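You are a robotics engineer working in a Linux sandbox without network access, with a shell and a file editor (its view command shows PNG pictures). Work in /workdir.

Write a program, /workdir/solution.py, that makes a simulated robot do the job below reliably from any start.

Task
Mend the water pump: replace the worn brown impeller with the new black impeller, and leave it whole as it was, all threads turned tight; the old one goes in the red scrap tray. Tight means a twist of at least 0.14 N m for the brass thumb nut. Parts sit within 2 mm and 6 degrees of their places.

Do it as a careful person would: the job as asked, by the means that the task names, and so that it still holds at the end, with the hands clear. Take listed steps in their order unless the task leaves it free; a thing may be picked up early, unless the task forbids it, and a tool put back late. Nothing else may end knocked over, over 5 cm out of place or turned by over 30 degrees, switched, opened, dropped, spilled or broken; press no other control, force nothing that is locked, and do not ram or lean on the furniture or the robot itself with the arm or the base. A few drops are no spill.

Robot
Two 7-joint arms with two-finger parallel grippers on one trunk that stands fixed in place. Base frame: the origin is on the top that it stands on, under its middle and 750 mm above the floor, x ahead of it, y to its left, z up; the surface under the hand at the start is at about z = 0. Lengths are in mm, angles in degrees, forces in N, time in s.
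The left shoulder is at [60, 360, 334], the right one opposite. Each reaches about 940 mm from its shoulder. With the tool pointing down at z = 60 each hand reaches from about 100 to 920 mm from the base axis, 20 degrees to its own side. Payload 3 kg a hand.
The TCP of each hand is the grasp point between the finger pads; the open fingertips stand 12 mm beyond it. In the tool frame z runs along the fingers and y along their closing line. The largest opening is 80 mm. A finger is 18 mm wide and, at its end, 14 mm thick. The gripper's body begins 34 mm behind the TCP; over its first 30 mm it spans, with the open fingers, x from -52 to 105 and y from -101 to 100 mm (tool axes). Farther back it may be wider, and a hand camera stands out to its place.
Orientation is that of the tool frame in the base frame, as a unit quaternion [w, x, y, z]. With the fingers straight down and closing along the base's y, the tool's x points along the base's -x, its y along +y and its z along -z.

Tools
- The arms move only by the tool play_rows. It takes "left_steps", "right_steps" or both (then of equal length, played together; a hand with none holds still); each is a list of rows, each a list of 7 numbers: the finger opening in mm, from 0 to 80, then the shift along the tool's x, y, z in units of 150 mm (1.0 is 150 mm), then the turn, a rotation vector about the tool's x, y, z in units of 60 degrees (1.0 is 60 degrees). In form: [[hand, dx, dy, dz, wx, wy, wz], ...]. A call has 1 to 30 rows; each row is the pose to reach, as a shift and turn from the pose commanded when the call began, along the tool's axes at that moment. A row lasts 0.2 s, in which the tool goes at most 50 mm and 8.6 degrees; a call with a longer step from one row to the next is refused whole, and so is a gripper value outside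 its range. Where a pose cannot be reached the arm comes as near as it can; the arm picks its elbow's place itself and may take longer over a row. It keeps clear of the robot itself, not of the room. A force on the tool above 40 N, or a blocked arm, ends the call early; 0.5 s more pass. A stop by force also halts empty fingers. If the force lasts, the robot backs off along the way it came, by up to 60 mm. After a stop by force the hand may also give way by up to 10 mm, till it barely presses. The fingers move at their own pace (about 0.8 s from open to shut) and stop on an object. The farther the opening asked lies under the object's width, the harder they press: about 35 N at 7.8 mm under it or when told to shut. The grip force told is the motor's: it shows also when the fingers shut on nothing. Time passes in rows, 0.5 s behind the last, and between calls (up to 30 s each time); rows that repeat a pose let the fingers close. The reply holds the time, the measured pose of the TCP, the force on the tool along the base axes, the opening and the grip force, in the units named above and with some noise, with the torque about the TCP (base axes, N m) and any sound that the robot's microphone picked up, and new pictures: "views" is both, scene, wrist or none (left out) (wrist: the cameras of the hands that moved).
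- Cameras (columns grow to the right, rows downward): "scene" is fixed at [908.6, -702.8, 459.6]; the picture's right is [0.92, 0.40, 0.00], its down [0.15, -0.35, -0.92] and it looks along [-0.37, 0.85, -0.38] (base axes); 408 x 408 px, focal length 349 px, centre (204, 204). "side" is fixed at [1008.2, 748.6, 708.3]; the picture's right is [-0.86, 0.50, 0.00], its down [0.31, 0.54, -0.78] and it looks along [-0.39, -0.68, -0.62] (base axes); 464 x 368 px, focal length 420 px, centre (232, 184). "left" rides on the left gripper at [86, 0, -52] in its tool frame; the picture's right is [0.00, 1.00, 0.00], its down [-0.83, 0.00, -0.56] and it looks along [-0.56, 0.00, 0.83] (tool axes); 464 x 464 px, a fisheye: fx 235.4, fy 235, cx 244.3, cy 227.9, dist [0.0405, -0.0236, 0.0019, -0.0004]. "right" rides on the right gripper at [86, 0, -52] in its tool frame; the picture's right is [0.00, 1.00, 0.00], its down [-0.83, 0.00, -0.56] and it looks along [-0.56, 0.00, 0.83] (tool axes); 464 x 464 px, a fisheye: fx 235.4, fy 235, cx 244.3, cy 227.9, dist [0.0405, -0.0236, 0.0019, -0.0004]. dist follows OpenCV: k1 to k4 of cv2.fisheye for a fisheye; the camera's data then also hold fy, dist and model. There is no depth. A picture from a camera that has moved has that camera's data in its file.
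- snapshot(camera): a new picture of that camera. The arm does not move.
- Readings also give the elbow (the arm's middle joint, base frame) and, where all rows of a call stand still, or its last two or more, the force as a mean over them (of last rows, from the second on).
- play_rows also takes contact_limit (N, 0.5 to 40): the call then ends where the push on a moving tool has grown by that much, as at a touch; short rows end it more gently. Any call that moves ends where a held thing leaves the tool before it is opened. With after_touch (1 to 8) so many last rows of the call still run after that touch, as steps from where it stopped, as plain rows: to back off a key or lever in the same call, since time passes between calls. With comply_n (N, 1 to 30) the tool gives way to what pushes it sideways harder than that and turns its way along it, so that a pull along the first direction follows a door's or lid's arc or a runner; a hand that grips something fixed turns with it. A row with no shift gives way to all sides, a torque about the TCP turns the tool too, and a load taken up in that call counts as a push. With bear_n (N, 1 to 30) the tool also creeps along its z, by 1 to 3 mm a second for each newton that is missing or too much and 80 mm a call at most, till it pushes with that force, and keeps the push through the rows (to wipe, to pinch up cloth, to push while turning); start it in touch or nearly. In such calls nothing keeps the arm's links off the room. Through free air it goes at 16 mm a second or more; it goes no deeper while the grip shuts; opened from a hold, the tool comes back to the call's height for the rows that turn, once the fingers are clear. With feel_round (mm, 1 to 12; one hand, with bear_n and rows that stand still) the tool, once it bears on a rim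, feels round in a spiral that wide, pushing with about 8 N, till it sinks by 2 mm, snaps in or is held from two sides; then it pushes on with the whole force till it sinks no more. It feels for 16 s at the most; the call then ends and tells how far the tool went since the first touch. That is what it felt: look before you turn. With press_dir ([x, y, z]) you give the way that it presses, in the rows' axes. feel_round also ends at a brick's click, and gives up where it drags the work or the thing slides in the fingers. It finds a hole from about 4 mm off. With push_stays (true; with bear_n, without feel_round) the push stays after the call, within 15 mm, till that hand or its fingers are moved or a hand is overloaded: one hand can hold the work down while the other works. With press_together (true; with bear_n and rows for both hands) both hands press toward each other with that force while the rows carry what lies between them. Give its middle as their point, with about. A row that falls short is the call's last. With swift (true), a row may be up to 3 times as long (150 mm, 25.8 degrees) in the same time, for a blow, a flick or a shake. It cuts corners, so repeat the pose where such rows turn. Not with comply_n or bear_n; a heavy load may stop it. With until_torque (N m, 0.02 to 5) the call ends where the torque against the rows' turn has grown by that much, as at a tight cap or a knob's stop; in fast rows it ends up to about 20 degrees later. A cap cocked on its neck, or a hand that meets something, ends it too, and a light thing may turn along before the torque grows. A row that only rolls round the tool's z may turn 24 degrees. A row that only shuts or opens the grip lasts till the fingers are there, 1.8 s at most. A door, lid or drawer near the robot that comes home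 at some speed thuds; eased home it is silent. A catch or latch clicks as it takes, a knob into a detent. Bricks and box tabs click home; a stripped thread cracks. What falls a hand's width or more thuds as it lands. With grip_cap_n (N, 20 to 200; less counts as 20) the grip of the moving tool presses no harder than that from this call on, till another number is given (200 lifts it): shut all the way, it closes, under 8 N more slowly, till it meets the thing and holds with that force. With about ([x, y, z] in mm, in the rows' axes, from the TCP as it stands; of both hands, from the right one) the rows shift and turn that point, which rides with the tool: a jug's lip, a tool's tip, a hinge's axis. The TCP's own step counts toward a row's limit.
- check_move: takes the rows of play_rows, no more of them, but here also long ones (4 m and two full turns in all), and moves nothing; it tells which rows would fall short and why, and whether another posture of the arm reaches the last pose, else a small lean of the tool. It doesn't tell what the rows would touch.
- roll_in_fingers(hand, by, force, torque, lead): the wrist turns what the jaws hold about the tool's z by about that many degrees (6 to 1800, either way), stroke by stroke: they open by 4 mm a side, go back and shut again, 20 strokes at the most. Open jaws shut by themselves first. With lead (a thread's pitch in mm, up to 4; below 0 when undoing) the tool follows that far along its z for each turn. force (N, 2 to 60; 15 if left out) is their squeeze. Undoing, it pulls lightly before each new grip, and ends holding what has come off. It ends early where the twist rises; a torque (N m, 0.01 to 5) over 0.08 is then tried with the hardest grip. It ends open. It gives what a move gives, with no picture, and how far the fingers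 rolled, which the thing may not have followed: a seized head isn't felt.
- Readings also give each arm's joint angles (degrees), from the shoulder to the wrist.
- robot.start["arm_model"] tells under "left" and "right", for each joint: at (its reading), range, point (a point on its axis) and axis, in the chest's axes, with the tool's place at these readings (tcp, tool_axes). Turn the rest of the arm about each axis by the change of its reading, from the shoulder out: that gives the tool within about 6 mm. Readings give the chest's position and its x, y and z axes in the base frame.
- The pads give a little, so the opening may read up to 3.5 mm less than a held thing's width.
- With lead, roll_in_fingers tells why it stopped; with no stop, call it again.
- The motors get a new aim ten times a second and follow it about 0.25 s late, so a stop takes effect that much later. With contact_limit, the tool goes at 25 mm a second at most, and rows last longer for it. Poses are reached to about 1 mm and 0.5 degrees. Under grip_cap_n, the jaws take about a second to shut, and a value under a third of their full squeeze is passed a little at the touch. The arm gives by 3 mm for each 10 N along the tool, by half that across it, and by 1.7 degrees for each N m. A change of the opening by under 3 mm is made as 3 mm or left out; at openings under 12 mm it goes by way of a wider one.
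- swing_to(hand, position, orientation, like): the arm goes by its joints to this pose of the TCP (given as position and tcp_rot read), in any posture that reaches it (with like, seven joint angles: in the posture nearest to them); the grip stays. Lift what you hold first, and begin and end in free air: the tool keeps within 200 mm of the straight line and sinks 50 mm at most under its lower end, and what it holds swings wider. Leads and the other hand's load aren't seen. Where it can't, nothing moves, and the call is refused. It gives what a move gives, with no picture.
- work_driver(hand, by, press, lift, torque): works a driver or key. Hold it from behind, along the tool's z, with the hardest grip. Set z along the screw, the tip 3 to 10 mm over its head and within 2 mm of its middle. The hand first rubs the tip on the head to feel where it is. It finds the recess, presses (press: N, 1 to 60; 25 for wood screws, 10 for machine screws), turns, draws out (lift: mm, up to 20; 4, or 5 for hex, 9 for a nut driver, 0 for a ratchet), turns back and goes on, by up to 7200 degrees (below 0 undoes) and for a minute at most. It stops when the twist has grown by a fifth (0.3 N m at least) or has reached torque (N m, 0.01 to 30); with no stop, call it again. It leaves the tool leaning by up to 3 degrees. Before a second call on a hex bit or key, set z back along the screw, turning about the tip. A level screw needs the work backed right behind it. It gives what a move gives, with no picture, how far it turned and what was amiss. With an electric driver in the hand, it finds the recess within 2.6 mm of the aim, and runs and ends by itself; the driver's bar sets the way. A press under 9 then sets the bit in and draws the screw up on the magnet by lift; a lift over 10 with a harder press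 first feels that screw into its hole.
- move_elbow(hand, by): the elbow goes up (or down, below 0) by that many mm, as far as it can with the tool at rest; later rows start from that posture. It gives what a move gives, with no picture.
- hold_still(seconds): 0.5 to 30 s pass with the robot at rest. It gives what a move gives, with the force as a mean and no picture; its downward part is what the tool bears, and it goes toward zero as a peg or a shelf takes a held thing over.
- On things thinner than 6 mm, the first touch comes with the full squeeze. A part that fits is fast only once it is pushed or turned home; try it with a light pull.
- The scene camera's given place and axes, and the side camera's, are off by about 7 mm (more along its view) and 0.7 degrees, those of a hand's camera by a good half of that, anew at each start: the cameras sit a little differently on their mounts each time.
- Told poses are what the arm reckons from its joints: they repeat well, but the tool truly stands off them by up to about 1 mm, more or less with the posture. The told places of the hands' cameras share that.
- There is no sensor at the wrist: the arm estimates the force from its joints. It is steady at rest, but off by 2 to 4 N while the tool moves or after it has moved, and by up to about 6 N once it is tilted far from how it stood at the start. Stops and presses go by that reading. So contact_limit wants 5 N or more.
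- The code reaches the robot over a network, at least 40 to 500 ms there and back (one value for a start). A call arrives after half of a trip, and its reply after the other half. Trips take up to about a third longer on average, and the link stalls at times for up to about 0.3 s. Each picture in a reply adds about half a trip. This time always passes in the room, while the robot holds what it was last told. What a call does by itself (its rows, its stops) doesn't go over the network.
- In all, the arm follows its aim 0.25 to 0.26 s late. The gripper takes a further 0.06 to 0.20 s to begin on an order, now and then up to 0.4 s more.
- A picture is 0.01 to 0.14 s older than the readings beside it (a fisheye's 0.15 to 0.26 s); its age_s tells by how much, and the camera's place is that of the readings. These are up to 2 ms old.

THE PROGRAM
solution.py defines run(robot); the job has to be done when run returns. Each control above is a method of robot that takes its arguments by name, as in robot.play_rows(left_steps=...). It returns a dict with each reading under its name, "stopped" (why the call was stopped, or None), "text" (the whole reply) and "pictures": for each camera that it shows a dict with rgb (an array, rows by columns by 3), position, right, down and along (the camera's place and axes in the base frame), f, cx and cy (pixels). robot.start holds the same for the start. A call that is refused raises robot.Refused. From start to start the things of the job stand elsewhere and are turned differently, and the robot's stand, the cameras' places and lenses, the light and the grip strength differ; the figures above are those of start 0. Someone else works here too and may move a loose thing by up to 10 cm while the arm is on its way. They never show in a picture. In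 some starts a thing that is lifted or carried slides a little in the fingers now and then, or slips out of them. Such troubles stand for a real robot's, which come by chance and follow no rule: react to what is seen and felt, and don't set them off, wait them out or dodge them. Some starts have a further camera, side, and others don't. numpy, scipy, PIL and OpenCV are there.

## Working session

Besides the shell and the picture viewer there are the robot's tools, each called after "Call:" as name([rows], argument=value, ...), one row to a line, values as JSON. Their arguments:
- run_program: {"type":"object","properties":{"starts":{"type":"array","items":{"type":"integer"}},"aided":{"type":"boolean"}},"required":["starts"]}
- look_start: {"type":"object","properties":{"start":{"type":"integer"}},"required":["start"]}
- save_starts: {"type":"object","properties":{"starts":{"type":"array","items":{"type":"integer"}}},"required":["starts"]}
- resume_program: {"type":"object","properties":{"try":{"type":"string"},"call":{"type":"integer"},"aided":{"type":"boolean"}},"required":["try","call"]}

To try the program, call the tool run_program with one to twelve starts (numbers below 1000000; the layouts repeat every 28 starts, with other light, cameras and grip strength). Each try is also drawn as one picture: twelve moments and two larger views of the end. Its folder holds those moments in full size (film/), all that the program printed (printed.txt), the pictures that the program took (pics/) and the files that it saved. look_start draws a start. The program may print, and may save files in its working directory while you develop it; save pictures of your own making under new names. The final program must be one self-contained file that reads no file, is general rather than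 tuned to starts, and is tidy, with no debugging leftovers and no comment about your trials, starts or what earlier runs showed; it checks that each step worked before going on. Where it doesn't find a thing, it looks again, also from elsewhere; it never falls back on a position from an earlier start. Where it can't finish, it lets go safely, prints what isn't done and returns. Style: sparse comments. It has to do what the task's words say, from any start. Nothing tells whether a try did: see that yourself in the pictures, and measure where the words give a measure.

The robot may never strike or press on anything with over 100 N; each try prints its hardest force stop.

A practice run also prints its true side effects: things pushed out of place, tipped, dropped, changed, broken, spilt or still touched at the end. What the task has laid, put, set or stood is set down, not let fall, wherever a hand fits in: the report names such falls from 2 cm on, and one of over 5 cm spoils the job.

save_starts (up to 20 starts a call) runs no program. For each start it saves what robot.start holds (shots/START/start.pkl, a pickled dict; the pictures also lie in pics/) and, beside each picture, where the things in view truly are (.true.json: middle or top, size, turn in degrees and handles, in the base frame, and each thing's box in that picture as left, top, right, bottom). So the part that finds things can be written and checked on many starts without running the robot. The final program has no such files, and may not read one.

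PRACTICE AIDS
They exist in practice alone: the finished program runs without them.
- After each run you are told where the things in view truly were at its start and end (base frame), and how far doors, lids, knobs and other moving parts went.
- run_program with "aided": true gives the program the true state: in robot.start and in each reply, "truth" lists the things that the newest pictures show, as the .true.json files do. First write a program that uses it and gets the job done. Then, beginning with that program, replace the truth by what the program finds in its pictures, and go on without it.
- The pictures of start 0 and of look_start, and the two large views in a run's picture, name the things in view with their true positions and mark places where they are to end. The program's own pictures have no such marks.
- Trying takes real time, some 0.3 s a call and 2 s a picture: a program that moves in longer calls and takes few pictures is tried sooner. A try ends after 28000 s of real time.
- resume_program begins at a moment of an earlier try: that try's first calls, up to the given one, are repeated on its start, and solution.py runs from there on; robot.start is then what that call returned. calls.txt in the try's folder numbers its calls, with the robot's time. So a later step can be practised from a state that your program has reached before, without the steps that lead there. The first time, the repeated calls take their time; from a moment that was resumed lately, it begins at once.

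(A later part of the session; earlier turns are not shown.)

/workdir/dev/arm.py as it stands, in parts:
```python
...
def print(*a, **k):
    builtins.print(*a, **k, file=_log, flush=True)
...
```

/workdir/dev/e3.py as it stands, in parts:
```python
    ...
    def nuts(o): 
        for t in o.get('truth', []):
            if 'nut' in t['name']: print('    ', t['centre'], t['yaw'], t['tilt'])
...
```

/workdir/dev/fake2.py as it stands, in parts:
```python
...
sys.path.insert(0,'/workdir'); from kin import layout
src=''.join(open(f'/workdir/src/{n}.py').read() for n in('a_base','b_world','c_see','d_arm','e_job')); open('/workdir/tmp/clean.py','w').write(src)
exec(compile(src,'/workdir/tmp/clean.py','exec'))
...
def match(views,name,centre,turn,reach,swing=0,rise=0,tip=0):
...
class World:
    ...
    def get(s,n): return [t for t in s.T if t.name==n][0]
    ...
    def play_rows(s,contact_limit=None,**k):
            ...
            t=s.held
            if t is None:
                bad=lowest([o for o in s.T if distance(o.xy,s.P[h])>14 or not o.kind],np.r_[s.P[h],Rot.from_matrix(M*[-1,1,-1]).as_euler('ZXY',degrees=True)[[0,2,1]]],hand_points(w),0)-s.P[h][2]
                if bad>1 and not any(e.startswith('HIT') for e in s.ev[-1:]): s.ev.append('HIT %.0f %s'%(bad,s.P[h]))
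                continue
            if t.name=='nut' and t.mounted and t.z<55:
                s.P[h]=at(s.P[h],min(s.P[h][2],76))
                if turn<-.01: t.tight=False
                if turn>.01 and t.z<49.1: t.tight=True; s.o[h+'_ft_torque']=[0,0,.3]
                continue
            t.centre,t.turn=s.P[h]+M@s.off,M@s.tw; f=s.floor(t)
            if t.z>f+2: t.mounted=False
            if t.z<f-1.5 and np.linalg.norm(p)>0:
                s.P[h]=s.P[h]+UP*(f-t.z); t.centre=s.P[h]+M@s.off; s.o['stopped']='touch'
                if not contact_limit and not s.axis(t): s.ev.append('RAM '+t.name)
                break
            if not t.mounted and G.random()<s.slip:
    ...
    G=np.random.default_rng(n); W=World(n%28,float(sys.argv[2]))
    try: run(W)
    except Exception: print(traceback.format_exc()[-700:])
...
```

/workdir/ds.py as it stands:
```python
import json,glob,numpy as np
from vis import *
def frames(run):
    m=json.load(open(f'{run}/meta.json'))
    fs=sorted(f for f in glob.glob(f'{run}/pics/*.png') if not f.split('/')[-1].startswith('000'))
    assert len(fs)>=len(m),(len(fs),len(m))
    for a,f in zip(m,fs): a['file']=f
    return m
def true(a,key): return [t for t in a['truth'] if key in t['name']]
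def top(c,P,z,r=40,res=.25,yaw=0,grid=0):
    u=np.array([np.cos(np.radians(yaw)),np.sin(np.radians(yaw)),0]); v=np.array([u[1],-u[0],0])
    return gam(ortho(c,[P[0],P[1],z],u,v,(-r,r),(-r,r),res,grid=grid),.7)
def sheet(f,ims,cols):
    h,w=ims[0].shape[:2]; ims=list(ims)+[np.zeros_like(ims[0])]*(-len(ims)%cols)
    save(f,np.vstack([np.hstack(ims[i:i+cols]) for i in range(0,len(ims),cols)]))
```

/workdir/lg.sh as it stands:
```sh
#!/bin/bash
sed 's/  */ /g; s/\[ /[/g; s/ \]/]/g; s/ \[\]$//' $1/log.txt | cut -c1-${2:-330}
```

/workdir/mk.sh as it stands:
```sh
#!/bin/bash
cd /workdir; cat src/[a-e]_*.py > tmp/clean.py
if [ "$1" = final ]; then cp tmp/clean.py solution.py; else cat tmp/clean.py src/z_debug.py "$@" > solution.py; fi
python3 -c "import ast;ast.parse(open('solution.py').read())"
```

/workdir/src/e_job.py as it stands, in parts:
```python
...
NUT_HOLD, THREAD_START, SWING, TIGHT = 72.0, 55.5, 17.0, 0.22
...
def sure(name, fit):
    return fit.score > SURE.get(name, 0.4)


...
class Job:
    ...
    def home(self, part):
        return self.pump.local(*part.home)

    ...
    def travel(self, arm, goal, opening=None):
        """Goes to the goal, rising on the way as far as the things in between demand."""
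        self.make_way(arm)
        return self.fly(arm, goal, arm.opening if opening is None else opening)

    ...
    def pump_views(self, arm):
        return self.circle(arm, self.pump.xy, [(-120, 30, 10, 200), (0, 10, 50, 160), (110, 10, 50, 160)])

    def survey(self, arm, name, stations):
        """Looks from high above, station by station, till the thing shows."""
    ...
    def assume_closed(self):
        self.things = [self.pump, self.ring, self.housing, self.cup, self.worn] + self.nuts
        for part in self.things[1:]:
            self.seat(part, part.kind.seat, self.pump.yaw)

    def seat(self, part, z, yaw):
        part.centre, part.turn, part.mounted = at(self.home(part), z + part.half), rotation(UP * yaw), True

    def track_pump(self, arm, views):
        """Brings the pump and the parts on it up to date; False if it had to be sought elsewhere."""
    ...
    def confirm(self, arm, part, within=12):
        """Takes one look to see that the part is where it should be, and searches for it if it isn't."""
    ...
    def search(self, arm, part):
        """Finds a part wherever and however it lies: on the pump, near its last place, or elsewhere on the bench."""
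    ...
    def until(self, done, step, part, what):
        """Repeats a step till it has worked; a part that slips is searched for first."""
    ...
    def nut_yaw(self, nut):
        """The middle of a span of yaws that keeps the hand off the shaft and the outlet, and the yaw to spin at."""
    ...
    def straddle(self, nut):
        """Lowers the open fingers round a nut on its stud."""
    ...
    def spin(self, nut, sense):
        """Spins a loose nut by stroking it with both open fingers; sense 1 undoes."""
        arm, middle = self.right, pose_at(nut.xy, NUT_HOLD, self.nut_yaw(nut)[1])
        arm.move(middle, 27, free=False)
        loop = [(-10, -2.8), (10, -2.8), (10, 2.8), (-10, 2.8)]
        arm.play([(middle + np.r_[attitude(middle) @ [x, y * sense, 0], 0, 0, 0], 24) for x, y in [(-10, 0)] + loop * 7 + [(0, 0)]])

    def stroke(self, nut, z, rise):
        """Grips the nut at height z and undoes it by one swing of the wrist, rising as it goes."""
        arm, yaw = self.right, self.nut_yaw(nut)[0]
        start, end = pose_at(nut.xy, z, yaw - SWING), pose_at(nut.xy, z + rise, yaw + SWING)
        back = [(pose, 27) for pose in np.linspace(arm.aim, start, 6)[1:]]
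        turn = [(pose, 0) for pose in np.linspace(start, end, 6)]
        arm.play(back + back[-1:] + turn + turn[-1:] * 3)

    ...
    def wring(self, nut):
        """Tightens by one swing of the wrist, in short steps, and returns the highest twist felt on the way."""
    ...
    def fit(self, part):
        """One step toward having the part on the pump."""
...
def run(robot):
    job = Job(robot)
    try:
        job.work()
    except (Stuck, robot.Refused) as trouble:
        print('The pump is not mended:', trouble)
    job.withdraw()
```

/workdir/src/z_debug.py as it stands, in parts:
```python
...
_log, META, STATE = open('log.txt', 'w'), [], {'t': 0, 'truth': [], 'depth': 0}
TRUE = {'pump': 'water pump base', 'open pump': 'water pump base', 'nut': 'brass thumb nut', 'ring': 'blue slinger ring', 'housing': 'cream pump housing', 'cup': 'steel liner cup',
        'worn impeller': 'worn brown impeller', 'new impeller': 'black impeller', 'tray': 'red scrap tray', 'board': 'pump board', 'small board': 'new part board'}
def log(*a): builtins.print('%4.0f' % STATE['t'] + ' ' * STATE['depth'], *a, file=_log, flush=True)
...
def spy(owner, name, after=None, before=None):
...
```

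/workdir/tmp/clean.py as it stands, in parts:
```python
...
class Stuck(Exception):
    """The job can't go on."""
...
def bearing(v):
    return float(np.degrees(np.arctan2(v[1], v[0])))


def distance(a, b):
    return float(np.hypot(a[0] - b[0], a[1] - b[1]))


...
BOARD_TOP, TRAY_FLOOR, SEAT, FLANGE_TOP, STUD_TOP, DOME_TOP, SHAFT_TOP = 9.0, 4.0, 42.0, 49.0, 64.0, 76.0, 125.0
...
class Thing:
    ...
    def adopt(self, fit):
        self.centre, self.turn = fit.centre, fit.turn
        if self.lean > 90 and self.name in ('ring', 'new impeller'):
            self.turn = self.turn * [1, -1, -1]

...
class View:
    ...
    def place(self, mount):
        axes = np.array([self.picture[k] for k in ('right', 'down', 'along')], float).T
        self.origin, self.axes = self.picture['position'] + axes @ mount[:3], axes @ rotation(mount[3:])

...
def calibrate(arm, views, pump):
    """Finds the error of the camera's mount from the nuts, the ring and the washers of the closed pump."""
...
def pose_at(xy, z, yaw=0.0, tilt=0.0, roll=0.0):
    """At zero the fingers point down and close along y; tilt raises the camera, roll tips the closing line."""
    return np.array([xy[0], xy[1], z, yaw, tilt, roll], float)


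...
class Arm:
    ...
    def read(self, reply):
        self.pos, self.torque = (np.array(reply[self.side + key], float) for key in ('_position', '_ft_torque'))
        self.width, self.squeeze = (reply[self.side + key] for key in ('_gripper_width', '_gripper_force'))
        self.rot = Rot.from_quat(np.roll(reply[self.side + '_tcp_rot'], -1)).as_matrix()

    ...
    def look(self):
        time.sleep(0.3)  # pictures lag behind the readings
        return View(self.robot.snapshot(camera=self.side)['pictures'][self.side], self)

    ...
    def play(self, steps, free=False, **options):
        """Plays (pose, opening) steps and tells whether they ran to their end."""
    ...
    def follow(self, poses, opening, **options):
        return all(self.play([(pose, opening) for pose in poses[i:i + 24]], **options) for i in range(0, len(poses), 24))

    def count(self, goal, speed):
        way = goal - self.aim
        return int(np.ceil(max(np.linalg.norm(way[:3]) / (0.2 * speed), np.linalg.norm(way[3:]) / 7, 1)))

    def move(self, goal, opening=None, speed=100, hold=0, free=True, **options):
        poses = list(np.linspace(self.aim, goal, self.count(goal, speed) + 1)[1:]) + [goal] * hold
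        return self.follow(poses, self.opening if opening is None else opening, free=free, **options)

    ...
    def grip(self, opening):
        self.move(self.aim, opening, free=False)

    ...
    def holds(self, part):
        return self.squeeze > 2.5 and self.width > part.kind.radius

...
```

```bash
cd /workdir; cat > ev.py <<'E'
# notable events of runs
import sys,re,glob
for d in sys.argv[1:]:
    L=[re.sub(r'\[ ','[',re.sub(r' +',' ',l.strip())) for l in open(d+'/log.txt')]
    out=[];w=[]
    for l in L:
        t,_,r=l.partition(' ')
        if r.startswith('wring'): w.append(r.split()[1].replace('0.','.')); continue
        if w: out.append('w['+' '.join(w)+']'); w=[]
        if r.startswith(('LAY_OUT','FIT','SCRAP')): a=r.split(); out.append('\n' *0+t+a[0][0]+':'+a[1][:4])
        elif r.startswith('SEARCH'): out.append('SEARCH')
        elif r.startswith('found'): out.append(r[5:].replace('impeller','').strip())
        elif r.startswith('felt'): out.append('felt%.0f'%float(r.split(']')[0].split()[-1]))
        elif r.startswith('pull'): out.append('p')
        elif r.startswith('!'): out.append('!'+('slip' if 'left the tool' in r else r[3:60]))
        elif r.startswith('~'): out.append('~')
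        elif r.startswith(('REVIEW','inspect','END','grasp None','calibrate False')) or not t.isdigit(): out.append(l if r.startswith('END') or not t.isdigit() else r)
    print('==',d,open(d+'/printed.txt').read().strip()[-150:]); print(' '.join(out))
E
python3 ev.py runs/020_*
```

```text
== runs/020_start0 
SEARCH new  [695.6 -198.5 20. ] lean 0 120L:nut p 206L:nut p p 292L:nut p 365L:nut p p 461L:ring 490L:hous 520L:cup 556L:worn 582S:worn 617F:new 617L:new 647F:new felt59 688F:cup 720F:hous !'the right tool went since the first touch: [-1.2, -0.5,  felt72 757F:ring !'the right tool went since the first touch: [-1.4, 1.1, - felt91 792F:nut 824F:nut w[.53 .37] 887F:nut !'the right tool went since the first touch: [-1.2, -1.2,  felt76 919F:nut w[.28 .43] 983F:nut !'the right tool went since the first touch: [-0.3, -0.6,  felt76 1012F:nut w[.40 .43] 1074F:nut 1099F:nut w[.42 .38] inspect ['nut', 'nut', 'nut'] SEARCH nut [503.3 134.2 62.3] lean 0 mounted 1201F:nut 1201L:nut p 1278F:nut 1300F:nut w[.30 .12 .22 .24] SEARCH nut [428.1 200.1 61.7] lean 0 mounted 1397F:nut 1397L:nut p 1473F:nut 1496F:nut w[.26 .18 .31] SEARCH nut [374.8 139.6 59. ] lean 0 mounted 1595 END
== runs/020_start12 
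SEARCH new  [647.8 -130.9 17.3] lean 20 110L:nut p 187L:nut p 252L:nut p 317L:nut p p 400L:ring 422L:hous 444L:cup 471L:worn 492S:worn 521F:new 521L:new 544F:new !'the right tool went since the first touch: [-0.1, 0.7, - felt60 577F:cup 601F:hous !'the right tool went since the first touch: [0.1, -1.3, - felt72 633F:ring !'the right tool went since the first touch: [-0.2, 2.2, - felt91 666F:nut 689F:nut w[.11 .07 .20 .30 .24] 770F:nut 791F:nut w[.30 .42] 847F:nut !'the right tool went since the first touch: [-1.1, -0.5,  felt75 869F:nut w[.43 .16 .48] 932F:nut 956F:nut w[.29 .31] inspect ['ring'] SEARCH ring [452.4 108.7 81. ] lean 0 1084F:ring 1084L:ring 1120F:ring !'the right tool went since the first touch: [-1.6, -1.2,  felt136 !'the right tool went since the first touch: [1.0, 1.5, -6 felt129 !'the right tool went since the first touch: [0.1, 0.1, -1 felt128 !'the right tool went since the first touch: [0.1, 0.0, -4 felt124 !'the right tool went since the first touch: [-0.1, 0.3, - felt91 1190 END
== runs/020_start19 
SEARCH new  [652.7 -137.3 18.8] lean 1 112L:nut p !slip SEARCH nut [510.8 -98. 19. ] lean 0 206L:nut 235L:nut p 308L:nut p 373L:nut p 440L:ring ~ 470L:hous ~ 501L:cup ~ 542L:worn ~ 567S:worn 596F:new 596L:new 621F:new !'the right tool went since the first touch: [-0.3, -1.7,  felt66 !'the right tool went since the first touch: [-0.4, -0.6,  felt64 659F:cup 693F:hous 727F:ring SEARCH ring [525.7 -163.3 12.8] lean 2 REVIEW 784F:ring !'the right tool went since the first touch: [-1.2, -0.5,  felt129 !'the right tool went since the first touch: [0.2, -0.1, - felt127 !'the right tool went since the first touch: [0.0, 0.0, -2 felt125 !'the right tool went since the first touch: [0.0, -0.1, - felt122 !'the right tool went since the first touch: [0.0, 0.0, -1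 felt92 847F:nut !slip SEARCH nut [488.2 -22. 10. ] lean 0 895F:nut 925F:nut w[.03 .32 .37] 988F:nut !'the right tool went since the first touch: [1.2, 2.0, -9 felt75 1018F:nut w[-.04 .25 .47] 1082F:nut !'the right tool went since the first touch: [-1.0, -0.1,  felt76 1110F:nut w[.28 .23] 1165F:nut 1186F:nut w[.51 .45] inspect ['ring', 'nut', 'nut'] SEARCH !'s far as the arm can: row 1 (row 1: the arm is stretched !' far as the arm can: row 1 (row 1: the arm is stretched; ring [551.4 123.1 81. ] lean 0 1314F:ring 1314L:ring 1347F:ring !'the right tool went since the first touch: [-1.2, -0.7,  felt92 SEARCH !'far as the arm can: row 21 (row 21: the arm is stretched nut [533.5 60.6 62.4] lean 0 mounted 1391F:nut 1391L:nut p 1461F:nut !slip SEARCH nut [512.7 -175.8 19. ] lean 180 1500F:nut 1500L:nut 1532F:nut 1532L:nut 1552F:nut 1574F:nut w[.24 -.03 .12 .18 .07 .19 .04 .16 .01 .21 .00 .15 .10 .06 .28] SEARCH nut [614.2 119.5 62.9] lean 0 mounted 1766F:nut 1766L:nut SEARCH nut [614.1 119.7 63.8] lean 0 mounted 1788F:nut 1788L:nut SEARCH nut [614. 119.7 59. ] lean 0 mounted 1821 END
== runs/020_start2 
SEARCH new  [696.5 -333.7 18.2] lean 1 120L:nut p 202L:nut p 283L:nut p 354L:nut p p 442L:ring 468L:hous 495L:cup 526L:worn 550S:worn 584F:new 584L:new 614F:new !'the right tool went since the first touch: [-0.6, -1.1,  felt60 648F:cup 676F:hous 706F:ring !slip SEARCH ring [473.7 -131. 5. ] lean 0 752F:ring 752L:ring 787F:ring 813F:nut 839F:nut w[.35 .46] 902F:nut 932F:nut w[.34 .45] 994F:nut SEARCH nut [477.5 -332.7 19. ] lean 0 1032F:nut !'the right tool went since the first touch: [-0.9, 0.1, - felt75 1066F:nut w[.52 .36] 1128F:nut !slip SEARCH nut [452.2 -156.4 10. ] lean 0 1176F:nut 1206F:nut w[.30 .52] inspect ['ring'] SEARCH ring [454.4 6.6 81. ] lean 0 mounted 1323 END
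== runs/020_start21 
SEARCH new  [707.4 -450.9 17. ] lean 19 106L:nut p 183L:nut p 246L:nut p 312L:nut p 380L:ring 402L:hous 425L:cup 451L:worn 471S:worn 502F:new 502L:new 526F:new 529F:new !'the right tool went since the first touch: [0.7, 1.3, -7 felt60 558F:cup 583F:hous !'the right tool went since the first touch: [-1.0, 0.1, - felt73 619F:ring !'the right tool went since the first touch: [0.5, 1.5, -4 felt92 650F:nut 672F:nut w[.16 .23 .20 .12 .32] 753F:nut !'the right tool went since the first touch: [0.0, 0.0, 0. felt76 787F:nut w[.42 .46] 842F:nut 862F:nut w[-.03 .16 .26 .22] 933F:nut 956F:nut w[.33 .16 .40] inspect ['nut', 'nut'] SEARCH nut [472.5 -119.7 59. ] lean 0 mounted SEARCH nut [503.2 -24.7 59. ] lean 0 mounted 1089 END
== runs/020_start5 
SEARCH new  [709. -291.5 20. ] lean 0 119L:nut p 203L:nut p 273L:nut p 346L:nut p 421L:ring 447L:hous 473L:cup 506L:worn 531S:worn 566F:new 566L:new 594F:new !'the right tool went since the first touch: [-2.1, -1.2,  felt62 627F:cup 656F:hous !'the right tool went since the first touch: [-0.2, -0.9,  felt73 704F:ring !'the right tool went since the first touch: [-0.4, -0.9,  felt138 !'the right tool went since the first touch: [0.0, 1.2, -3 felt91 749F:nut !slip SEARCH nut [383.5 -443.7 19. ] lean 0 795F:nut 828F:nut w[.57 .57] 890F:nut !'the right tool went since the first touch: [-1.1, 0.4, - felt76 919F:nut w[.25 -.08 .19 .07 .01 .03 .13 .02 .01 .03 .09 -.02 .18 .33] 1103F:nut 1128F:nut w[.46 .26] 1188F:nut 1216F:nut w[.16 .50 .39] inspect ['nut', 'nut', 'nut', 'nut'] SEARCH nut [487. -52.5 62.3] lean 0 mounted 1334F:nut 1334L:nut p p p p p 1476F:nut 1500F:nut w[.45 .50] SEARCH nut [564.9 -35.7 62.8] lean 0 mounted 1583F:nut 1583L:nut p p p p p 1683F:nut 1704F:nut w[.52 .60] SEARCH nut [543. 59.9 63. ] lean 0 mounted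 1777F:nut 1777L:nut p p p p p !slip SEARCH nut [542.5 59.7 67.7] lean 0 mounted 1879F:nut w[.36 .39] SEARCH nut [464.3 42.5 62.8] lean 0 mounted 1961F:nut 1961L:nut p p p p p p 2072F:nut 2095F:nut w[.59 .62] 2163 END
```

```bash
cd /workdir; grep -n "until_torque\|roll_in" dev/*.py | cut -c1-220; for r in runs/00[3-9]* runs/01[0-2]*; do grep -l until_torque $r/solution.py 2>/dev/null; done | head -20
```

```text
dev/e12.py:33:        o = robot.roll_in_fingers(hand='right', by=30, force=35, torque=0.2, lead=0.8); arm.read(o); arm.resync(); arm.opening = arm.width
dev/e3.py:16:        o = a.take(robot.roll_in_fingers(hand='right', by=by, force=30, lead=-1.0))
dev/e5.py:19:            a.take(robot.roll_in_fingers(hand='right', by=-1800 if i else -360, force=20, lead=-1.0)); a.sync(); snap('rolled'); print('real', time.time() - t0)
dev/e6.py:27:        a.rows([[0, 0, 0, 0, 0, 0, 2 * j] for j in range(1, 25)], until_torque=0.25); snap('until')
dev/e6.py:60:        a.rows(rows, until_torque=0.25); snap('on %d' % (3 * i + 3))
runs/008_start0/solution.py
runs/008_start2/solution.py
```

```bash
cd /workdir; cat dev/e12.py; ls runs/016* runs/017* runs/014* | head -30; grep -h "twist\|wring" runs/015_*/log.txt | head -12 | cut -c1-220
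```

```text
def run(robot):
    import traceback
    try: exp(robot)
    except Exception: print(traceback.format_exc())


def exp(robot):
    job = Job(robot); arm = job.right
    start = [t for t in robot.start['truth'] if 'centre' in t]
    job.pump = Thing('pump'); job.update(job.pump, start); job.things = [job.pump]
    job.nuts = [Thing('nut', job.pump.local(*STUDS[0]), 49)]; nut = job.nuts[0]
    job.park(job.left)
    yaw, side = job.nut_yaw(nut.xy)
    job.travel(arm, at(nut.xy, 125), yaw - 17, 0, 32)
    def truth():
        job.snap(arm, 'x'); job.update(nut); return round(wrap(nut.yaw - job.pump.yaw))
    truth(); xy = nut.xy
    arm.move(at(xy, 90), speed=100, trim=True); job.ease(arm, 72)
    for _ in range(2):
        job.stroke(xy, 72, yaw - 17, 72, yaw + 17); print('loosened', arm.width, arm.torque[2], truth()); arm.grip(27)
    for k in range(5):
        arm.move(at(xy, 72), yaw + 17, opening=27, hold=2); out = ['open %.2f' % arm.torque[2]]
        arm.grip(0); out += ['%.1f/%.2f' % (arm.width, arm.torque[2])]
        for y in np.linspace(yaw + 17, yaw - 17, 7)[1:]:
            arm.move(at(xy, 72), y); out += ['%.1f/%.2f' % (arm.width, arm.torque[2])]
        arm.grip(27)
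        print(k, ' '.join(out), 'open %.2f' % arm.torque[2], truth(), arm.reply['t'])
    for _ in range(2):
        job.stroke(xy, 72, yaw - 17, 72, yaw + 17); print('loosened', arm.width, arm.torque[2], truth()); arm.grip(27)
    for k in range(4):
        arm.move(at(xy, 72), yaw + 17, opening=27, hold=2)
        o = robot.roll_in_fingers(hand='right', by=30, force=35, torque=0.2, lead=0.8); arm.read(o); arm.resync(); arm.opening = arm.width
        print(k, round(arm.yaw - yaw, 1), arm.pos - at(xy, 72), arm.width, o['t'], extra(o), truth())
runs/014_start6:
calls.txt
film
film.png
log.txt
pics
printed.txt
solution.py

runs/016_start32:
calls.txt
film
film.png
log.txt
meta.json
pics
printed.txt
solution.py

runs/017_start0:
calls.txt
film
film.png
log.txt
meta.json
pics
printed.txt
solution.py

runs/017_start2:
```

```bash
cd /workdir; cat runs/014_start6/printed.txt | cut -c1-420 | head -24
```

```text
(no output)
```

```bash
cd /workdir; cut -c1-330 runs/014_start6/log.txt | head -24; grep -h -i "tight" runs/01[35]_*/log.txt | head -5 | cut -c1-200
```

```text
0 37.8 37.5 turned 0.0 [1. 1. 0.] [43.0, 48.0, 22.0] [0.7  0.3  0.03]
10 37.8 37.8 turned 10.0 [ 0.  0. -3.] [43.0, 48.0, 22.0] [-0.1   0.25  0.  ]
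20 30.6 30.3 turned 1.0 [-1.  1.  0.] [43.0, 48.0, 22.0] [-0.02  0.93  0.31]
   ! 30.1 ['stopped in row 3 (right hand): the force on the tool passed its limit at 40 N (the readings are from after the'] [ 704.7 -266.4   21.1] [ 1.3 -3.3  1.5]
30 30.9 30.9 turned 0.0 [0. 0. 0.] [43.0, 48.0, 22.0] [ 1.  -0.4  0.1]
40 30.6 30.6 turned -2.0 [0. 0. 0.] [43.0, 48.0, 22.0] [0.2  0.15 0.1 ]
50 38.4 38.7 turned 10.0 [-1. -8.  0.] [43.0, 48.0, 22.0] [ 0.1   0.15 -0.1 ]
60 37.5 37.5 turned 0.0 [0. 0. 0.] [43.0, 48.0, 22.0] [ 0.05 -0.25 -0.2 ]
70 37.8 37.8 turned 10.0 [0. 0. 1.] [43.0, 48.0, 22.0] [ 0.05 -0.1   0.4 ]
80 30.0 30.0 turned 2.0 [0. 0. 0.] [43.0, 48.0, 22.0] [-0.05  0.   -0.2 ]
90 30.9 30.9 turned 0.0 [0. 0. 0.] [43.0, 48.0, 22.0] [ 0.1  -0.15  0.4 ]
100 30.6 30.6 turned -2.0 [0. 0. 0.] [43.0, 48.0, 22.0] [ 0.   -0.2   0.35]
110 31.2 31.2 turned -10.0 [0. 0. 0.] [43.0, 48.0, 22.0] [ 0.1 -0.2  0.1]
120 37.8 37.8 turned 0.0 [0. 0. 0.] [43.0, 48.0, 22.0] [ 0.   -0.15 -0.3 ]
130 27.9 27.6 turned 10.0 [ 1. -1.  0.] [43.0, 48.0, 22.0] [-0.1  -0.05  0.15]
140 30.9 30.3 turned 2.0 [0. 0. 0.] [43.0, 48.0, 22.0] [ 0.1   0.05 -0.05]
150 31.2 30.9 turned 0.0 [0. 0. 0.] [43.0, 48.0, 22.0] [-0.2  -0.05  0.15]
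160 30.3 30.3 turned -1.0 [0. 0. 0.] [43.0, 48.0, 22.0] [-0.1  -0.05  0.1 ]
170 33.3 33.3 turned -10.0 [0. 0. 0.] [43.0, 48.0, 22.0] [-0.15  0.    0.  ]
180 36.9 36.9 turned 0.0 [0. 0. 0.] [43.0, 48.0, 22.0] [ 0.15 -0.05 -0.15]
```

```bash
cd /workdir; cat > dev/e14.py <<'E'

def work(job):
    arm = job.right
    job.pump.adopt(job.survey(arm, 'pump', (40, 220, -140))); job.assume_closed()
    calibrate(arm, job.pump_views(arm), job.pump); job.assume_closed()
    nut = job.nuts[1]; job.straddle(nut); yaw = job.nut_yaw(nut)[0]
    P = lambda a: pose_at(nut.xy, NUT_HOLD, yaw + a)
    T = lambda: '%3d' % round(100 * arm.torque[2])
    lag = lambda: '%.1f' % Rot.from_matrix(arm.rot @ arm.axes.T).as_rotvec(degrees=True)[2]
    def A():
        arm.move(P(18), 27, free=False); o = [T()]
        arm.move(P(14), 27, free=False); o += [T(), '|']
        for a in (4, -6, -16):
            arm.grip(0); o += ['g' + T()]
            arm.move(P(a), free=False); o += ['t' + T(), lag()]
            if a == -6: arm.move(P(a), free=False, hold=3); o += ['h' + T()]
            arm.grip(27); o += ['o' + T(), lag(), '|']
        log('XA', *o)
    def B():
        o = []
        for lim, n in ((.15, 10), (.25, 10), (.35, 10), (.25, 5)):
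            arm.move(P(19), 27, free=False); arm.move(P(16), 27, free=False); arm.grip(0); t = T()
            ended = arm.play([(P(a), 0) for a in np.linspace(16, -17, n + 1)[1:]], until_torque=lim)
            o += [lim, t, T(), 'turned %.0f' % (yaw + 16 - arm.aim[3]), '|']; arm.grip(27)
        log('XB', *o)
    A(); A(); B()
    log('X', STATE['o']['text'][:600].replace('\n', ' ; '))
    for _ in range(2): job.stroke(nut, NUT_HOLD, 0); arm.grip(27)
    job.spin(nut, 1); job.spin(nut, 1)
    A(); A(); A(); B(); B()
Job.work = work
E
./mk.sh dev/e14.py
```

```text
(no output)
```

Call:
run_program(starts=[19,21], aided=true)

```text
start 19: the program ran to its end; ended at 224 s after 146 calls; force stops 1, the hardest at 40 N; side effects: none; picture: runs/021_start19/film.png
truly, at the start (base frame, mm): water pump base middle [552.0, 125.0, 63.0], turned 36.0 degrees; black impeller middle [653.0, -137.0, 20.0], turned -156.0 degrees; cream pump housing middle [552.0, 125.0, 59.0], turned 36.0 degrees; blue slinger ring middle [552.0, 125.0, 81.0], turned 36.0 degrees; brass thumb nut middle [488.0, 128.0, 59.0], turned 36.0 degrees; brass thumb nut middle [569.0, 187.0, 59.0], turned 36.0 degrees; brass thumb nut middle [535.0, 63.0, 59.0], turned 36.0 degrees; brass thumb nut middle [616.0, 122.0, 59.0], turned 36.0 degrees; red scrap tray top [553.0, 413.0, 4.0], turned 91.0 degrees; new part board middle [655.0, -196.0, 11.0], turned 93.0 degrees; pump board middle [441.0, -208.0, 5.0], turned 90.0 degrees; red scrap tray middle [553.0, 413.0, 15.0], turned 91.0 degrees
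truly, at the end (base frame, mm): water pump base middle [552.0, 124.0, 63.0], turned 36.0 degrees; black impeller middle [653.0, -137.0, 20.0], turned -156.0 degrees; cream pump housing middle [552.0, 124.0, 59.0], turned 36.0 degrees; blue slinger ring middle [552.0, 124.0, 81.0], turned 36.0 degrees; brass thumb nut middle [488.0, 127.0, 59.0], turned 36.0 degrees; brass thumb nut middle [569.0, 186.0, 59.0], turned 36.0 degrees; brass thumb nut middle [536.0, 62.0, 61.0], turned -158.0 degrees; brass thumb nut middle [616.0, 122.0, 59.0], turned 36.0 degrees; red scrap tray top [553.0, 413.0, 4.0], turned 91.0 degrees; used spark plug middle [426.0, 745.0, 45.0], turned 0.0 degrees; used spark plug middle [390.0, 745.0, 45.0], turned 0.0 degrees; red scrap tray middle [553.0, 413.0, 15.0], turned 91.0 degrees; spark plug block middle [426.0, 745.0, 15.0], turned 0.0 degrees; trolling motor tiller middle [344.0, -813.0, 56.0], turned to -35.0 degrees (shut -35.0, open 35.0)
truly, parts that move: trolling motor tiller turns from -35 (shut) to 35 (open) degrees: -35 at the start, -35 to -35 on the way, -35 at the end

start 21: the program ran to its end; ended at 201 s after 146 calls; force stops 0; side effects: none; picture: runs/021_start21/film.png
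truly, at the start (base frame, mm): water pump base middle [527.0, -85.0, 63.0], turned 72.0 degrees; black impeller middle [707.0, -451.0, 17.0], turned -81.0 degrees; cream pump housing middle [527.0, -85.0, 59.0], turned 72.0 degrees; blue slinger ring middle [527.0, -85.0, 81.0], turned 72.0 degrees; brass thumb nut middle [473.0, -120.0, 59.0], turned 72.0 degrees; brass thumb nut middle [504.0, -25.0, 59.0], turned 72.0 degrees; brass thumb nut middle [550.0, -145.0, 59.0], turned 72.0 degrees; brass thumb nut middle [580.0, -50.0, 59.0], turned 72.0 degrees; red scrap tray top [548.0, 230.0, 4.0], turned 90.0 degrees; new part board middle [645.0, -395.0, 11.0], turned 90.0 degrees; pump board middle [445.0, -400.0, 5.0], turned 90.0 degrees; red scrap tray middle [548.0, 230.0, 15.0], turned 90.0 degrees
truly, at the end (base frame, mm): water pump base middle [528.0, -87.0, 63.0], turned 73.0 degrees; black impeller middle [707.0, -451.0, 17.0], turned -81.0 degrees; cream pump housing middle [528.0, -87.0, 59.0], turned 73.0 degrees; blue slinger ring middle [528.0, -88.0, 81.0], turned 73.0 degrees; brass thumb nut middle [475.0, -123.0, 59.0], turned 73.0 degrees; brass thumb nut middle [505.0, -28.0, 59.0], turned 73.0 degrees; brass thumb nut middle [551.0, -147.0, 59.0], turned 49.0 degrees; brass thumb nut middle [581.0, -52.0, 59.0], turned 73.0 degrees; red scrap tray top [548.0, 230.0, 4.0], turned 90.0 degrees; used spark plug middle [426.0, 545.0, 45.0], turned 0.0 degrees; used spark plug middle [390.0, 545.0, 45.0], turned 0.0 degrees; spark plug block middle [426.0, 545.0, 15.0], turned 0.0 degrees; invoice pad middle [480.0, 700.0, 4.0], turned 90.0 degrees; pump board middle [445.0, -400.0, 5.0], turned 90.0 degrees; plug tester hood middle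 [182.0, 650.0, 127.0], turned to -0.0 degrees (shut 0.0, open 100.0); spark plug tester test key middle [266.0, 672.0, 50.0], slid to -0.0 (shut 0.0, open 2.0)
truly, parts that move: plug tester hood turns from 0 (shut) to 100 (open) degrees: -0 at the start, -0 to -0 on the way, -0 at the end; spark plug tester test key slides from 0 (shut) to 2 (open) mm: -0 at the start, -0 to -0 on the way, -0 at the end
```

```bash
cd /workdir; for r in runs/021_*; do grep " X\|Error" $r/log.txt | cut -c1-700; echo; done; grep -h "!" runs/021_start19/log.txt | head -2
```

```text
  46 XA   0 -14 | g -4 t 11 0.5 o-11 0.7 | g -9 t 44 0.5 h 28 o-14 0.4 | g  7 t 27 0.5 o  1 0.2 |
  60 XA  -4 -13 | g -7 t-31 0.1 o  0 0.0 | g-15 t 52 0.8 h 37 o  0 -0.1 | g 16 t 12 0.6 o -9 -0.0 |
  85 XB 0.15  -9  -2 turned 1 | 0.25  -7 -31 turned 19 | 0.35 -10  -7 turned 20 | 0.25  10 -11 turned 19 |
  85 X t: 85.4 ; left_position: [480.2, 560.0, 340.3] ; left_tcp_rot: [-0.001, 0.0, 1.0, 0.0] ; left_force: [-1.0, -0.6, -0.3] ; left_mean force: [-0.99, -0.59, -0.23] ; left_ft_torque: [-0.07, -0.13, -0.17] ; left_gripper_width: 80.0 ; left_gripper_force: 0.0 ; left_joint angles: [-10.0, -14.9, -14.6, 133.2, -4.2, 61.3, -22.1] ; left_elbow: [52.1, 380.0, 660.1] ; right_position: [534.7, 62.1, 71.7] ; right_tcp_rot: [0.002, 0.954, 0.299, -0.002] ; right_force: [-0.8, -0.1, -1.0] ; right_mean force: [-0.74, -0.43, -0.84] ; right_ft_torque: [0.06, -0.27, 0.14] ; right_gripper_width: 26.7 ; right_gripper_force: 0.0 ; right_joint angles:
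 128 XA   2 -10 | g-16 t -4 -0.2 o -3 -0.1 | g -5 t -2 -0.3 h -1 o -1 -0.3 | g -3 t  1 -0.3 o  1 -0.3 |
 143 XA  10  -3 | g 20 t-12 0.0 o -2 0.1 | g -1 t  9 -0.3 h  8 o  0 -0.3 | g  1 t  2 -0.3 o  1 -0.2 |
 157 XA   8  -3 | g -4 t-14 -0.2 o -4 -0.1 | g -4 t -2 -0.1 h -2 o -5 -0.1 | g -6 t-14 -0.3 o-11 -0.2 |
 188 XB 0.15   3 -12 turned 33 | 0.25  -2   3 turned 33 | 0.35  -1   2 turned 33 | 0.25   1  -6 turned 33 |
 216 XB 0.15 -11  -4 turned 7 | 0.25  -4  -5 turned 33 | 0.35  -2   6 turned 33 | 0.25  -2 -20 turned 33 |

  55 XA  25  21 | g 23 t 38 0.2 o 19 0.0 | g 17 t  9 0.1 h  3 o 10 0.1 | g 10 t  3 -0.2 o 14 -0.2 |
  68 XA   5 -12 | g -1 t 38 0.5 o 14 -0.2 | g  6 t 34 0.3 h 17 o 20 0.1 | g 17 t  8 0.0 o 15 -0.1 |
  88 XB 0.15  26   7 turned 0 | 0.25  11   3 turned 1 | 0.35  12   5 turned 4 | 0.25   5  31 turned 4 |
  88 X t: 88.1 ; left_position: [480.2, 559.9, 340.1] ; left_tcp_rot: [0.0, 0.0, 1.0, 0.0] ; left_force: [0.2, -1.3, -0.8] ; left_mean force: [0.14, -1.3, -0.59] ; left_ft_torque: [0.13, 0.11, 0.12] ; left_gripper_width: 80.0 ; left_gripper_force: 0.0 ; left_joint angles: [-2.3, -15.6, -21.9, 133.2, -6.6, 61.4, -20.3] ; left_elbow: [48.0, 390.2, 659.0] ; right_position: [550.1, -144.9, 71.6] ; right_tcp_rot: [-0.001, 0.168, 0.986, 0.0] ; right_force: [1.7, -0.5, 1.8] ; right_mean force: [1.8, -0.48, 1.79] ; right_ft_torque: [0.02, 0.3, 0.38] ; right_gripper_width: 26.7 ; right_gripper_force: 0.0 ; right_joint angles: [15.0, 24.6, 7.9
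 127 XA  18  23 | g 34 t 42 0.4 o 18 -0.2 | g 15 t 14 0.2 h  2 o  7 0.0 | g 14 t  6 0.0 o -5 -0.1 |
 141 XA   5   8 | g  5 t 46 0.8 o 14 0.8 | g 14 t 41 0.1 h 17 o 13 0.0 | g 14 t 26 0.2 o 22 0.0 |
 155 XA  16   8 | g 18 t 52 0.8 o 20 0.9 | g 29 t 38 0.2 h 34 o 19 0.0 | g 17 t 19 -0.1 o  5 -0.2 |
 176 XB 0.15  -9  -4 turned 3 | 0.25 -13  -9 turned 3 | 0.35  -5   0 turned 4 | 0.25   9  23 turned 4 |
 196 XB 0.15 -13 -20 turned 3 | 0.25   1  22 turned 6 | 0.35 -26  -2 turned 5 | 0.25  17   3 turned 5 |

  65 ! ['stopped in row 2 (right hand): the torque grew by the amount asked'] [535.1  62.6  71.8] [-1.8 -0.9  0.2]
  71 ! ['stopped in row 8 (right hand): the torque grew by the amount asked'] [534.9  62.6  71.8] [ 0.6 -1.5 -0.1]
```

```bash
cd /workdir; grep "40 N" runs/021_start19/log.txt | cut -c1-200; for n in 0 2 5 12 19 21; do ./lg.sh runs/020_start$n 120 | grep -B7 "inspect" | awk '{$1="";$2="";print}' | sed 's/ yaw.*//; s/ d \[[^]]*\]//' | tr '\n' ';'; echo; done; for n in 12 19; do ./lg.sh runs/020_start$n 120 | grep -A9 "inspect" | grep -v '!'; done
```

```text
 113 ! ['nd): the force on the tool passed its limit at 40 N (the readings are from after the stop)'] [534.8  64.3  72.5] [ 1.6 -1.8  1.1]
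  #70 pump 0.76 err [0.1 0.1];  #70 housing 0.51 err [0.4 0.3 1.3];  #70 ring 0.71 err [-0.2 -0. -0.6];  #70 nut 0.76 err [0.5 0.8 2.3];  #70 nut 0.79 err [-0.2 -0.2 2.5];  #70 nut 0.75 err [0.3 -1.7 3.];  #70 nut 0.72 err [1.9 -0.5 2.9];  ['nut', 'nut', 'nut'];
  #90 pump 0.72 err [-0.5 -0.3];  #90 housing 0.48 err [-0.4 0.1 1.5];  #90 ring 0.67 err [-0.1 -0.4 -1.7];  #90 nut 0.70 err [-0.2 -0.1 -0.3];  #90 nut 0.71 err [-0.4 -0.4 0.2];  #90 nut 0.75 err [-1.2 0.5 0.8];  #90 nut 0.72 err [-0.9 -0.7 0.9];  ['ring'];
  #76 pump 0.75 err [-0.5 -0.3];  #76 housing 0.51 err [-0.4 0.4 2.];  #76 ring 0.72 err [-0.1 -0.5 -0.1];  #76 nut 0.76 err [0.2 0.8 3.7];  #76 nut 0.80 err [-2.2 1.1 5.8];  #76 nut 0.76 err [-1.6 -2. 3.8];  #76 nut 0.71 err [1.4 -1.8 3.6];  ['nut', 'nut', 'nut', 'nut'];
  #70 pump 0.72 err [-0.8 0.6];  #70 housing 0.47 err [-0.7 0.5 2.1];  #70 ring 0.61 err [-1.3 0.3 -1.7];  #70 nut 0.72 err [-0.1 0.8 1.6];  #70 nut 0.71 err [-1.6 1.4 1.9];  #70 nut 0.59 err [-1.7 0.3 0.8];  #70 nut 0.71 err [-1.2 -0.5 1.4];  ['ring'];
  #91 pump 0.75 err [-0.4 -0.2];  #91 housing 0.47 err [0.3 -0.8 2.3];  #91 ring 0.68 err [-0.6 0.1 -2.4];  #91 nut 0.69 err [0.1 -0.8 0.];  #91 nut 0.74 err [0.1 0.4 2.2];  #91 nut 0.78 err [-1.1 -0.1 2.8];  #91 nut 0.73 err [-1.1 -1.1 1.5];  ['ring', 'nut', 'nut'];
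  #71 pump 0.73 err [-0.1 0.6];  #71 housing 0.50 err [0.9 1.2 0.6];  #71 ring 0.67 err [-0.1 0.3 -1.6];  #71 nut 0.76 err [0.9 0.6 2.2];  #71 nut 0.78 err [-0.6 1.3 2.];  #71 nut 0.78 err [-1.1 0. 1.5];  #71 nut 0.71 err [0.1 -1. 1.1];  ['nut', 'nut'];
1029 inspect ['ring']
1029 SEARCH ring
1051 . #73 pump 0.72 d [-0.1 0.1 0.] err [-0.8 0.8] yaw -0.1
1051 . #73 ring 0.62 d [-0.2 0.5 -2.3] err [-1. 0.2 -1.3]
1051 . #73 ring 0.63 d [-0.2 0.5 -38.1] err [-1.1 0.2 -2.1]
1063 . #75 hunt ring 0.61 [453. 108.4 81.] lean 180 err [-1. 0.4 1.]
1084 . #78 hunt ring 0.46 [452.4 108.7 81.] lean 180 err [-1.6 0.7 1.]
1084 found ring [452.4 108.7 81.] lean 0 
1084 FIT ring
1084 LAY_OUT ring
1258 inspect ['ring', 'nut', 'nut']
1258 SEARCH ring
1282 . #94 pump 0.75 d [0.3 0.3 0.] err [-0.1 0.1] yaw -0.2
1282 . #94 ring 0.69 d [0.6 -0.1 -2.5] err [-0.5 -0.1 -1.5]
1282 . #94 ring 0.69 d [0.5 -0.1 -38.1] err [-0.6 0. -2.1]
1292 . #96 hunt ring 0.69 [551.3 124.6 73.] lean 19 err [-0.7 1.6 -7.]
1314 . #99 hunt ring 0.50 [551.4 123.1 81.] lean 180 err [-0.6 0.1 1.]
1314 found ring [551.4 123.1 81.] lean 0 
```

```bash
cd /workdir; cat lab2.py; cat r.sh
```

```text
import sys,json,glob,time,os,pickle,numpy as np,cv2
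from ds import *
np.set_printoptions(suppress=True, precision=2, linewidth=200)
exec(''.join(open(f'src/{n}.py').read() for n in ('a_base','b_world','c_see')))
TRUE = {'pump': 'water pump base', 'nut': 'brass thumb nut', 'ring': 'blue slinger ring', 'housing': 'cream pump housing', 'cup': 'steel liner cup',
        'worn impeller': 'worn brown impeller', 'new impeller': 'black impeller', 'tray': 'red scrap tray', 'board': 'pump board', 'small board': 'new part board'}
class FA:
    def __init__(s,a,mount=np.zeros(6),cast=0): s.pos,s.rot,s.width,s.mount,s.cast=np.array(a['pos']),np.array(a['rot']),a['w'],mount,cast
def cast_of(pic):
    t=np.median(tones(pic)[425:445,200:290],axis=(0,1)); return (t-t.mean()).astype(np.float32)
class Run:
    def __init__(s,run):
        s.run=run; s.m=frames(run); s.cast={h:cast_of(load(f'{run}/pics/000_{h}.png')) if os.path.exists(f'{run}/pics/000_{h}.png') else None for h in('left','right')}
        for h in s.cast:
            a=[a for a in s.m if a['side']==h]
            if a and a[0]['tag']=='survey': s.cast[h]=cast_of(load(a[0]['file']))
        f='tmp/m2_%s.pkl'%os.path.basename(run); s.M=pickle.load(open(f,'rb')) if os.path.exists(f) else {}
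    def view(s,a,cal=True): return View(load(a['file']),FA(a,s.M.get(a['side'],np.zeros(6)) if cal else np.zeros(6),s.cast[a['side']]))
    def tag(s,t,side=None): return [a for a in s.m if a['tag'].startswith(t) and side in(None,a['side'])]
def truth(a,name): return [t for t in a['truth'] if t['name']==TRUE[name]]
def big(v,k=3,g=.7): return cv2.resize(gam(v.picture['rgb'],g),None,fx=k,fy=k,interpolation=cv2.INTER_CUBIC)
def draw(v,name,f,im,k,col=(0,255,0)):
    point,normal,out,second=EDGES[name]; point=point-UP*(KINDS[name].height/2 if name in KINDS else 0); eye=(v.origin-f.centre)@f.turn
    e=(eye@normal.T>np.sum(point*normal,1))&(eye@second.T<=np.sum(point*second,1))
    for q in v.project(f.centre+point[e]@f.turn.T): cv2.circle(im,tuple(int(round(c)) for c in (q+.5)*k-.5),1,col,-1)
def crop(v,im,P,k,r):
    c=((v.project(np.array([P]))[0]+.5)*k).astype(int); im=cv2.copyMakeBorder(im,r,r,r,r,0); c=np.clip(c,0,im.shape[0]-2*r); return im[c[1]:c[1]+2*r,c[0]:c[0]+2*r]
def shot(v,name,f,k=3,r=110,text=''):
    im=big(v,k); draw(v,name,f,im,k); c=crop(v,im,f.centre,k,r).copy(); cv2.putText(c,text,(2,12),0,.42,(255,0,255),1); return c
def world(a,skip=None):
    T=[]
    for name,tn in TRUE.items():
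        for t in a['truth']:
            if t['name']!=tn or t is skip: continue
            th=Thing(name,t['centre'][:2],t['foot_top_z'][0] if name in KINDS else 0,t['yaw']-(90 if name=='board' else 0))
            if name in KINDS: th.centre[2]=t['centre'][2]
            T.append(th)
    return T
def drops(r):
    m=r.m
    for i,a in enumerate(m[:-3]):
        if a['tag'].startswith('dropped') and m[i+1]['tag']==a['tag'] and m[i+2]['tag'].startswith('close'):
            name=a['tag'][8:]; c=m[i+2]; R=np.array(c['rot']); xy=np.array(c['pos'][:2])-15*unit(-30)
            t=min(truth(c,name),key=lambda t:distance(t['centre'],xy))
            seen={}
            for b in m[:i+4]:
                for k in set(x['name'] for x in b['truth']): 
                    if k!=TRUE['nut']: seen[k]=[x for x in b['truth'] if x['name']==k]
            nuts=[]
            for b in m[i:i+4]: nuts+=[x for x in truth(b,'nut') if all(distance(x['centre'],y['centre'])>3 for y in nuts)]
            allt=[x for k in seen.values() for x in k]+nuts
            W=world({'truth':[x for x in allt if not(x['name']==t['name'] and distance(x['centre'],t['centre'])<4)]})
            yield name,t,W,m[i:i+2],m[i+2:i+4],np.array(a['pos'][:2])-[50,-40]
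#!/bin/bash
PYTHONPATH=/workdir:$PYTHONPATH exec python3 "$@"
```

```bash
cd /workdir; cat > rep.py <<'E'
class F:
    def __init__(s,p): s.p='/workdir/src/'+p+'.py'; s.s=open(s.p).read()
    def __call__(s,a,b):
        assert s.s.count(a)==1,(s.s.count(a),a); s.s=s.s.replace(a,b); open(s.p,'w').write(s.s)
    def between(s,a,b,new):
        i=s.s.index(a); j=s.s.index(b,i); s.s=s.s[:i]+new+s.s[j:]; open(s.p,'w').write(s.s)
E
python3 - <<'E'
from rep import F
j=F('e_job'); a=F('d_arm'); z=F('z_debug')
j('17.0, 0.22','17.0, 0.3')
j('def confirm(self, arm, part, within=12):','def confirm(self, arm, part):')
j("< (min(within, 4) if part.mounted else within)","< (4 if part.mounted and part.name != 'nut' else 12)")
j('''        if fit.score > 0.45 and distance(fit.centre, middle) < 3 and z > seat - 3:
            self.seat(part, seat if z < seat + 2.5 else z, bearing(fit.turn[:, 0]))
''','''        if fit.score > 0.45 and distance(fit.centre, middle) < 3.5 and z > seat - 6:
            self.seat(part, seat if z < seat + 5 or part.name == 'nut' else z, bearing(fit.turn[:, 0]))
''')
j('''            raise Stuck('found no ' + part.name)
        self.things.append(part)
''','''            raise Stuck('found no ' + part.name)
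        if distance(part.xy, self.home(part)) < 5 and not part.mounted:
            self.seat(part, max(part.z, part.kind.seat), part.yaw)
        self.things.append(part)
''')
j('''            if attempt % 3 == 0 and nut.z < THREAD_START - 3:
                for _ in range(2):
                    self.stroke(nut, NUT_HOLD, 0)
                    arm.grip(27)
            for _ in range(4 if attempt == 0 and nut.z < THREAD_START - 3 else 1):
''','''            for _ in range(2 * (attempt % 2 == 0)):
                self.stroke(nut, NUT_HOLD, 0)
                arm.grip(27)
            for _ in range(4 if attempt == 0 else 1):
''')
j.between('    def wring(','    # ------------------------------------------------------------ scrapping','''    def wring(self, nut):
        """Tightens by one swing of the wrist; True if the twist ended it."""
        arm, yaw = self.right, self.nut_yaw(nut)[0]
        start, *swing = (pose_at(nut.xy, NUT_HOLD, yaw + turn) for turn in np.linspace(SWING, -SWING, 11))
        arm.move(start, 27, hold=1, free=False)
        arm.grip(0)
        arm.follow(swing, 0, until_torque=TIGHT)
        tight = 'torque' in arm.stopped and arm.holds(nut)
        arm.grip(27)
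        return tight

    def tighten(self, nut):
        """The twist reads noisily, so it has to stop the wrist three times."""
        if not self.straddle(nut):
            return
        firm, spins = 0, 4
        for stroke in range(12):
            for _ in range(spins):
                self.spin(nut, -1)
            firm, spins = (firm + 1, 0) if self.wring(nut) else (max(firm - 1, 0), 1)
            if firm == 3:
                break
        self.right.move(pose_at(nut.xy, 125, self.nut_yaw(nut)[1]), 32)
        self.seat(nut, FLANGE_TOP, 0)
        nut.tight = firm == 3

''')
j.between('    def inspect(','    def work(','''    def inspect(self):
        """Looks the finished work over, and puts right what isn't in its place."""
        views = self.pump_views(self.right)
        self.track_pump(self.right, views)
        for part in [self.ring] + self.nuts:
            if not sure(part.name, match(views, part.name, part.centre, part.turn, 3)):
                self.search(self.right, part)
                self.until(self.fitted, self.fit, part, 'fit')
        self.travel(self.left, pose_at(self.worn.xy, 90))
        self.confirm(self.left, self.worn)
        self.until(self.scrapped, self.scrap, self.worn, 'scrap')

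''')
j('''        for part in self.inspect():
            self.search(self.right, part)
            self.until(self.fitted, self.fit, part, 'fit')
''','''        self.inspect()
''')
a('''        self.pos, self.torque = (np.array(reply[self.side + key], float) for key in ('_position', '_ft_torque'))
''','''        self.pos, self.stopped = np.array(reply[self.side + '_position'], float), str(reply.get('stopped') or '')
''')
a("ended = not reply['stopped'] and","ended = not self.stopped and")
z("log('wring %.2f' % r)","log('wring %d' % r)")
z("spy(Job, 'inspect', lambda r, job: log('inspect', [p.name for p in r]))","spy(Job, 'inspect', before=lambda job: log('inspect'))")
z("'as much as' not in o['text']","'as much as' not in o['text'] and 'torque grew' not in str(o['stopped']) and 'since the first touch' not in o['text']")
E
sed -i "s/if turn>.01 and t.z<49.1: t.tight=True; s.o\[h+'_ft_torque'\]=\[0,0,.3\]/if turn>.01 and t.z<49.1: t.tight=True; s.o['stopped']='torque grew'/" dev/fake2.py
cat > dev/e15.py <<'E'

_inspect = Job.inspect
def inspect(job):
    _inspect(job); arm = job.right
    def yaw(nut):
        arm.look(); return min((t for t in STATE['truth'] if t['name'] == TRUE['nut']), key=lambda t: distance(t['centre'], nut.xy))['yaw']
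    for nut in job.nuts[:2]:
        job.straddle(nut); y = job.nut_yaw(nut)[0]; o = [yaw(nut)]
        for k in range(2):
            for _ in range(2):
                arm.move(pose_at(nut.xy, NUT_HOLD, y + SWING), 27, hold=1, free=False); arm.grip(0); arm.move(pose_at(nut.xy, NUT_HOLD, y - SWING), free=False, hold=1); arm.grip(27)
            o.append(yaw(nut))
        arm.move(pose_at(nut.xy, 125, job.nut_yaw(nut)[1]), 32); log('X more', o)
Job.inspect = inspect
E
./mk.sh dev/e15.py; sed -i "s/^    try: run(W)/    try: run(W)/" dev/fake2.py; python3 - <<'E'
import subprocess
print(subprocess.run('python3 dev/fake2.py "range(3)" 0.004',shell=True,capture_output=True,text=True,cwd='/workdir').stdout)
E
```

```text
0 OK  t 1124 pics 82 ['drop ring 0', 'drop nut 0']
1 OK  t 1028 pics 74 ['moved housing', 'back housing']
The pump is not mended: could not take off the nut
2 BAD t 419 pics 60 ['drop nut 90']
```

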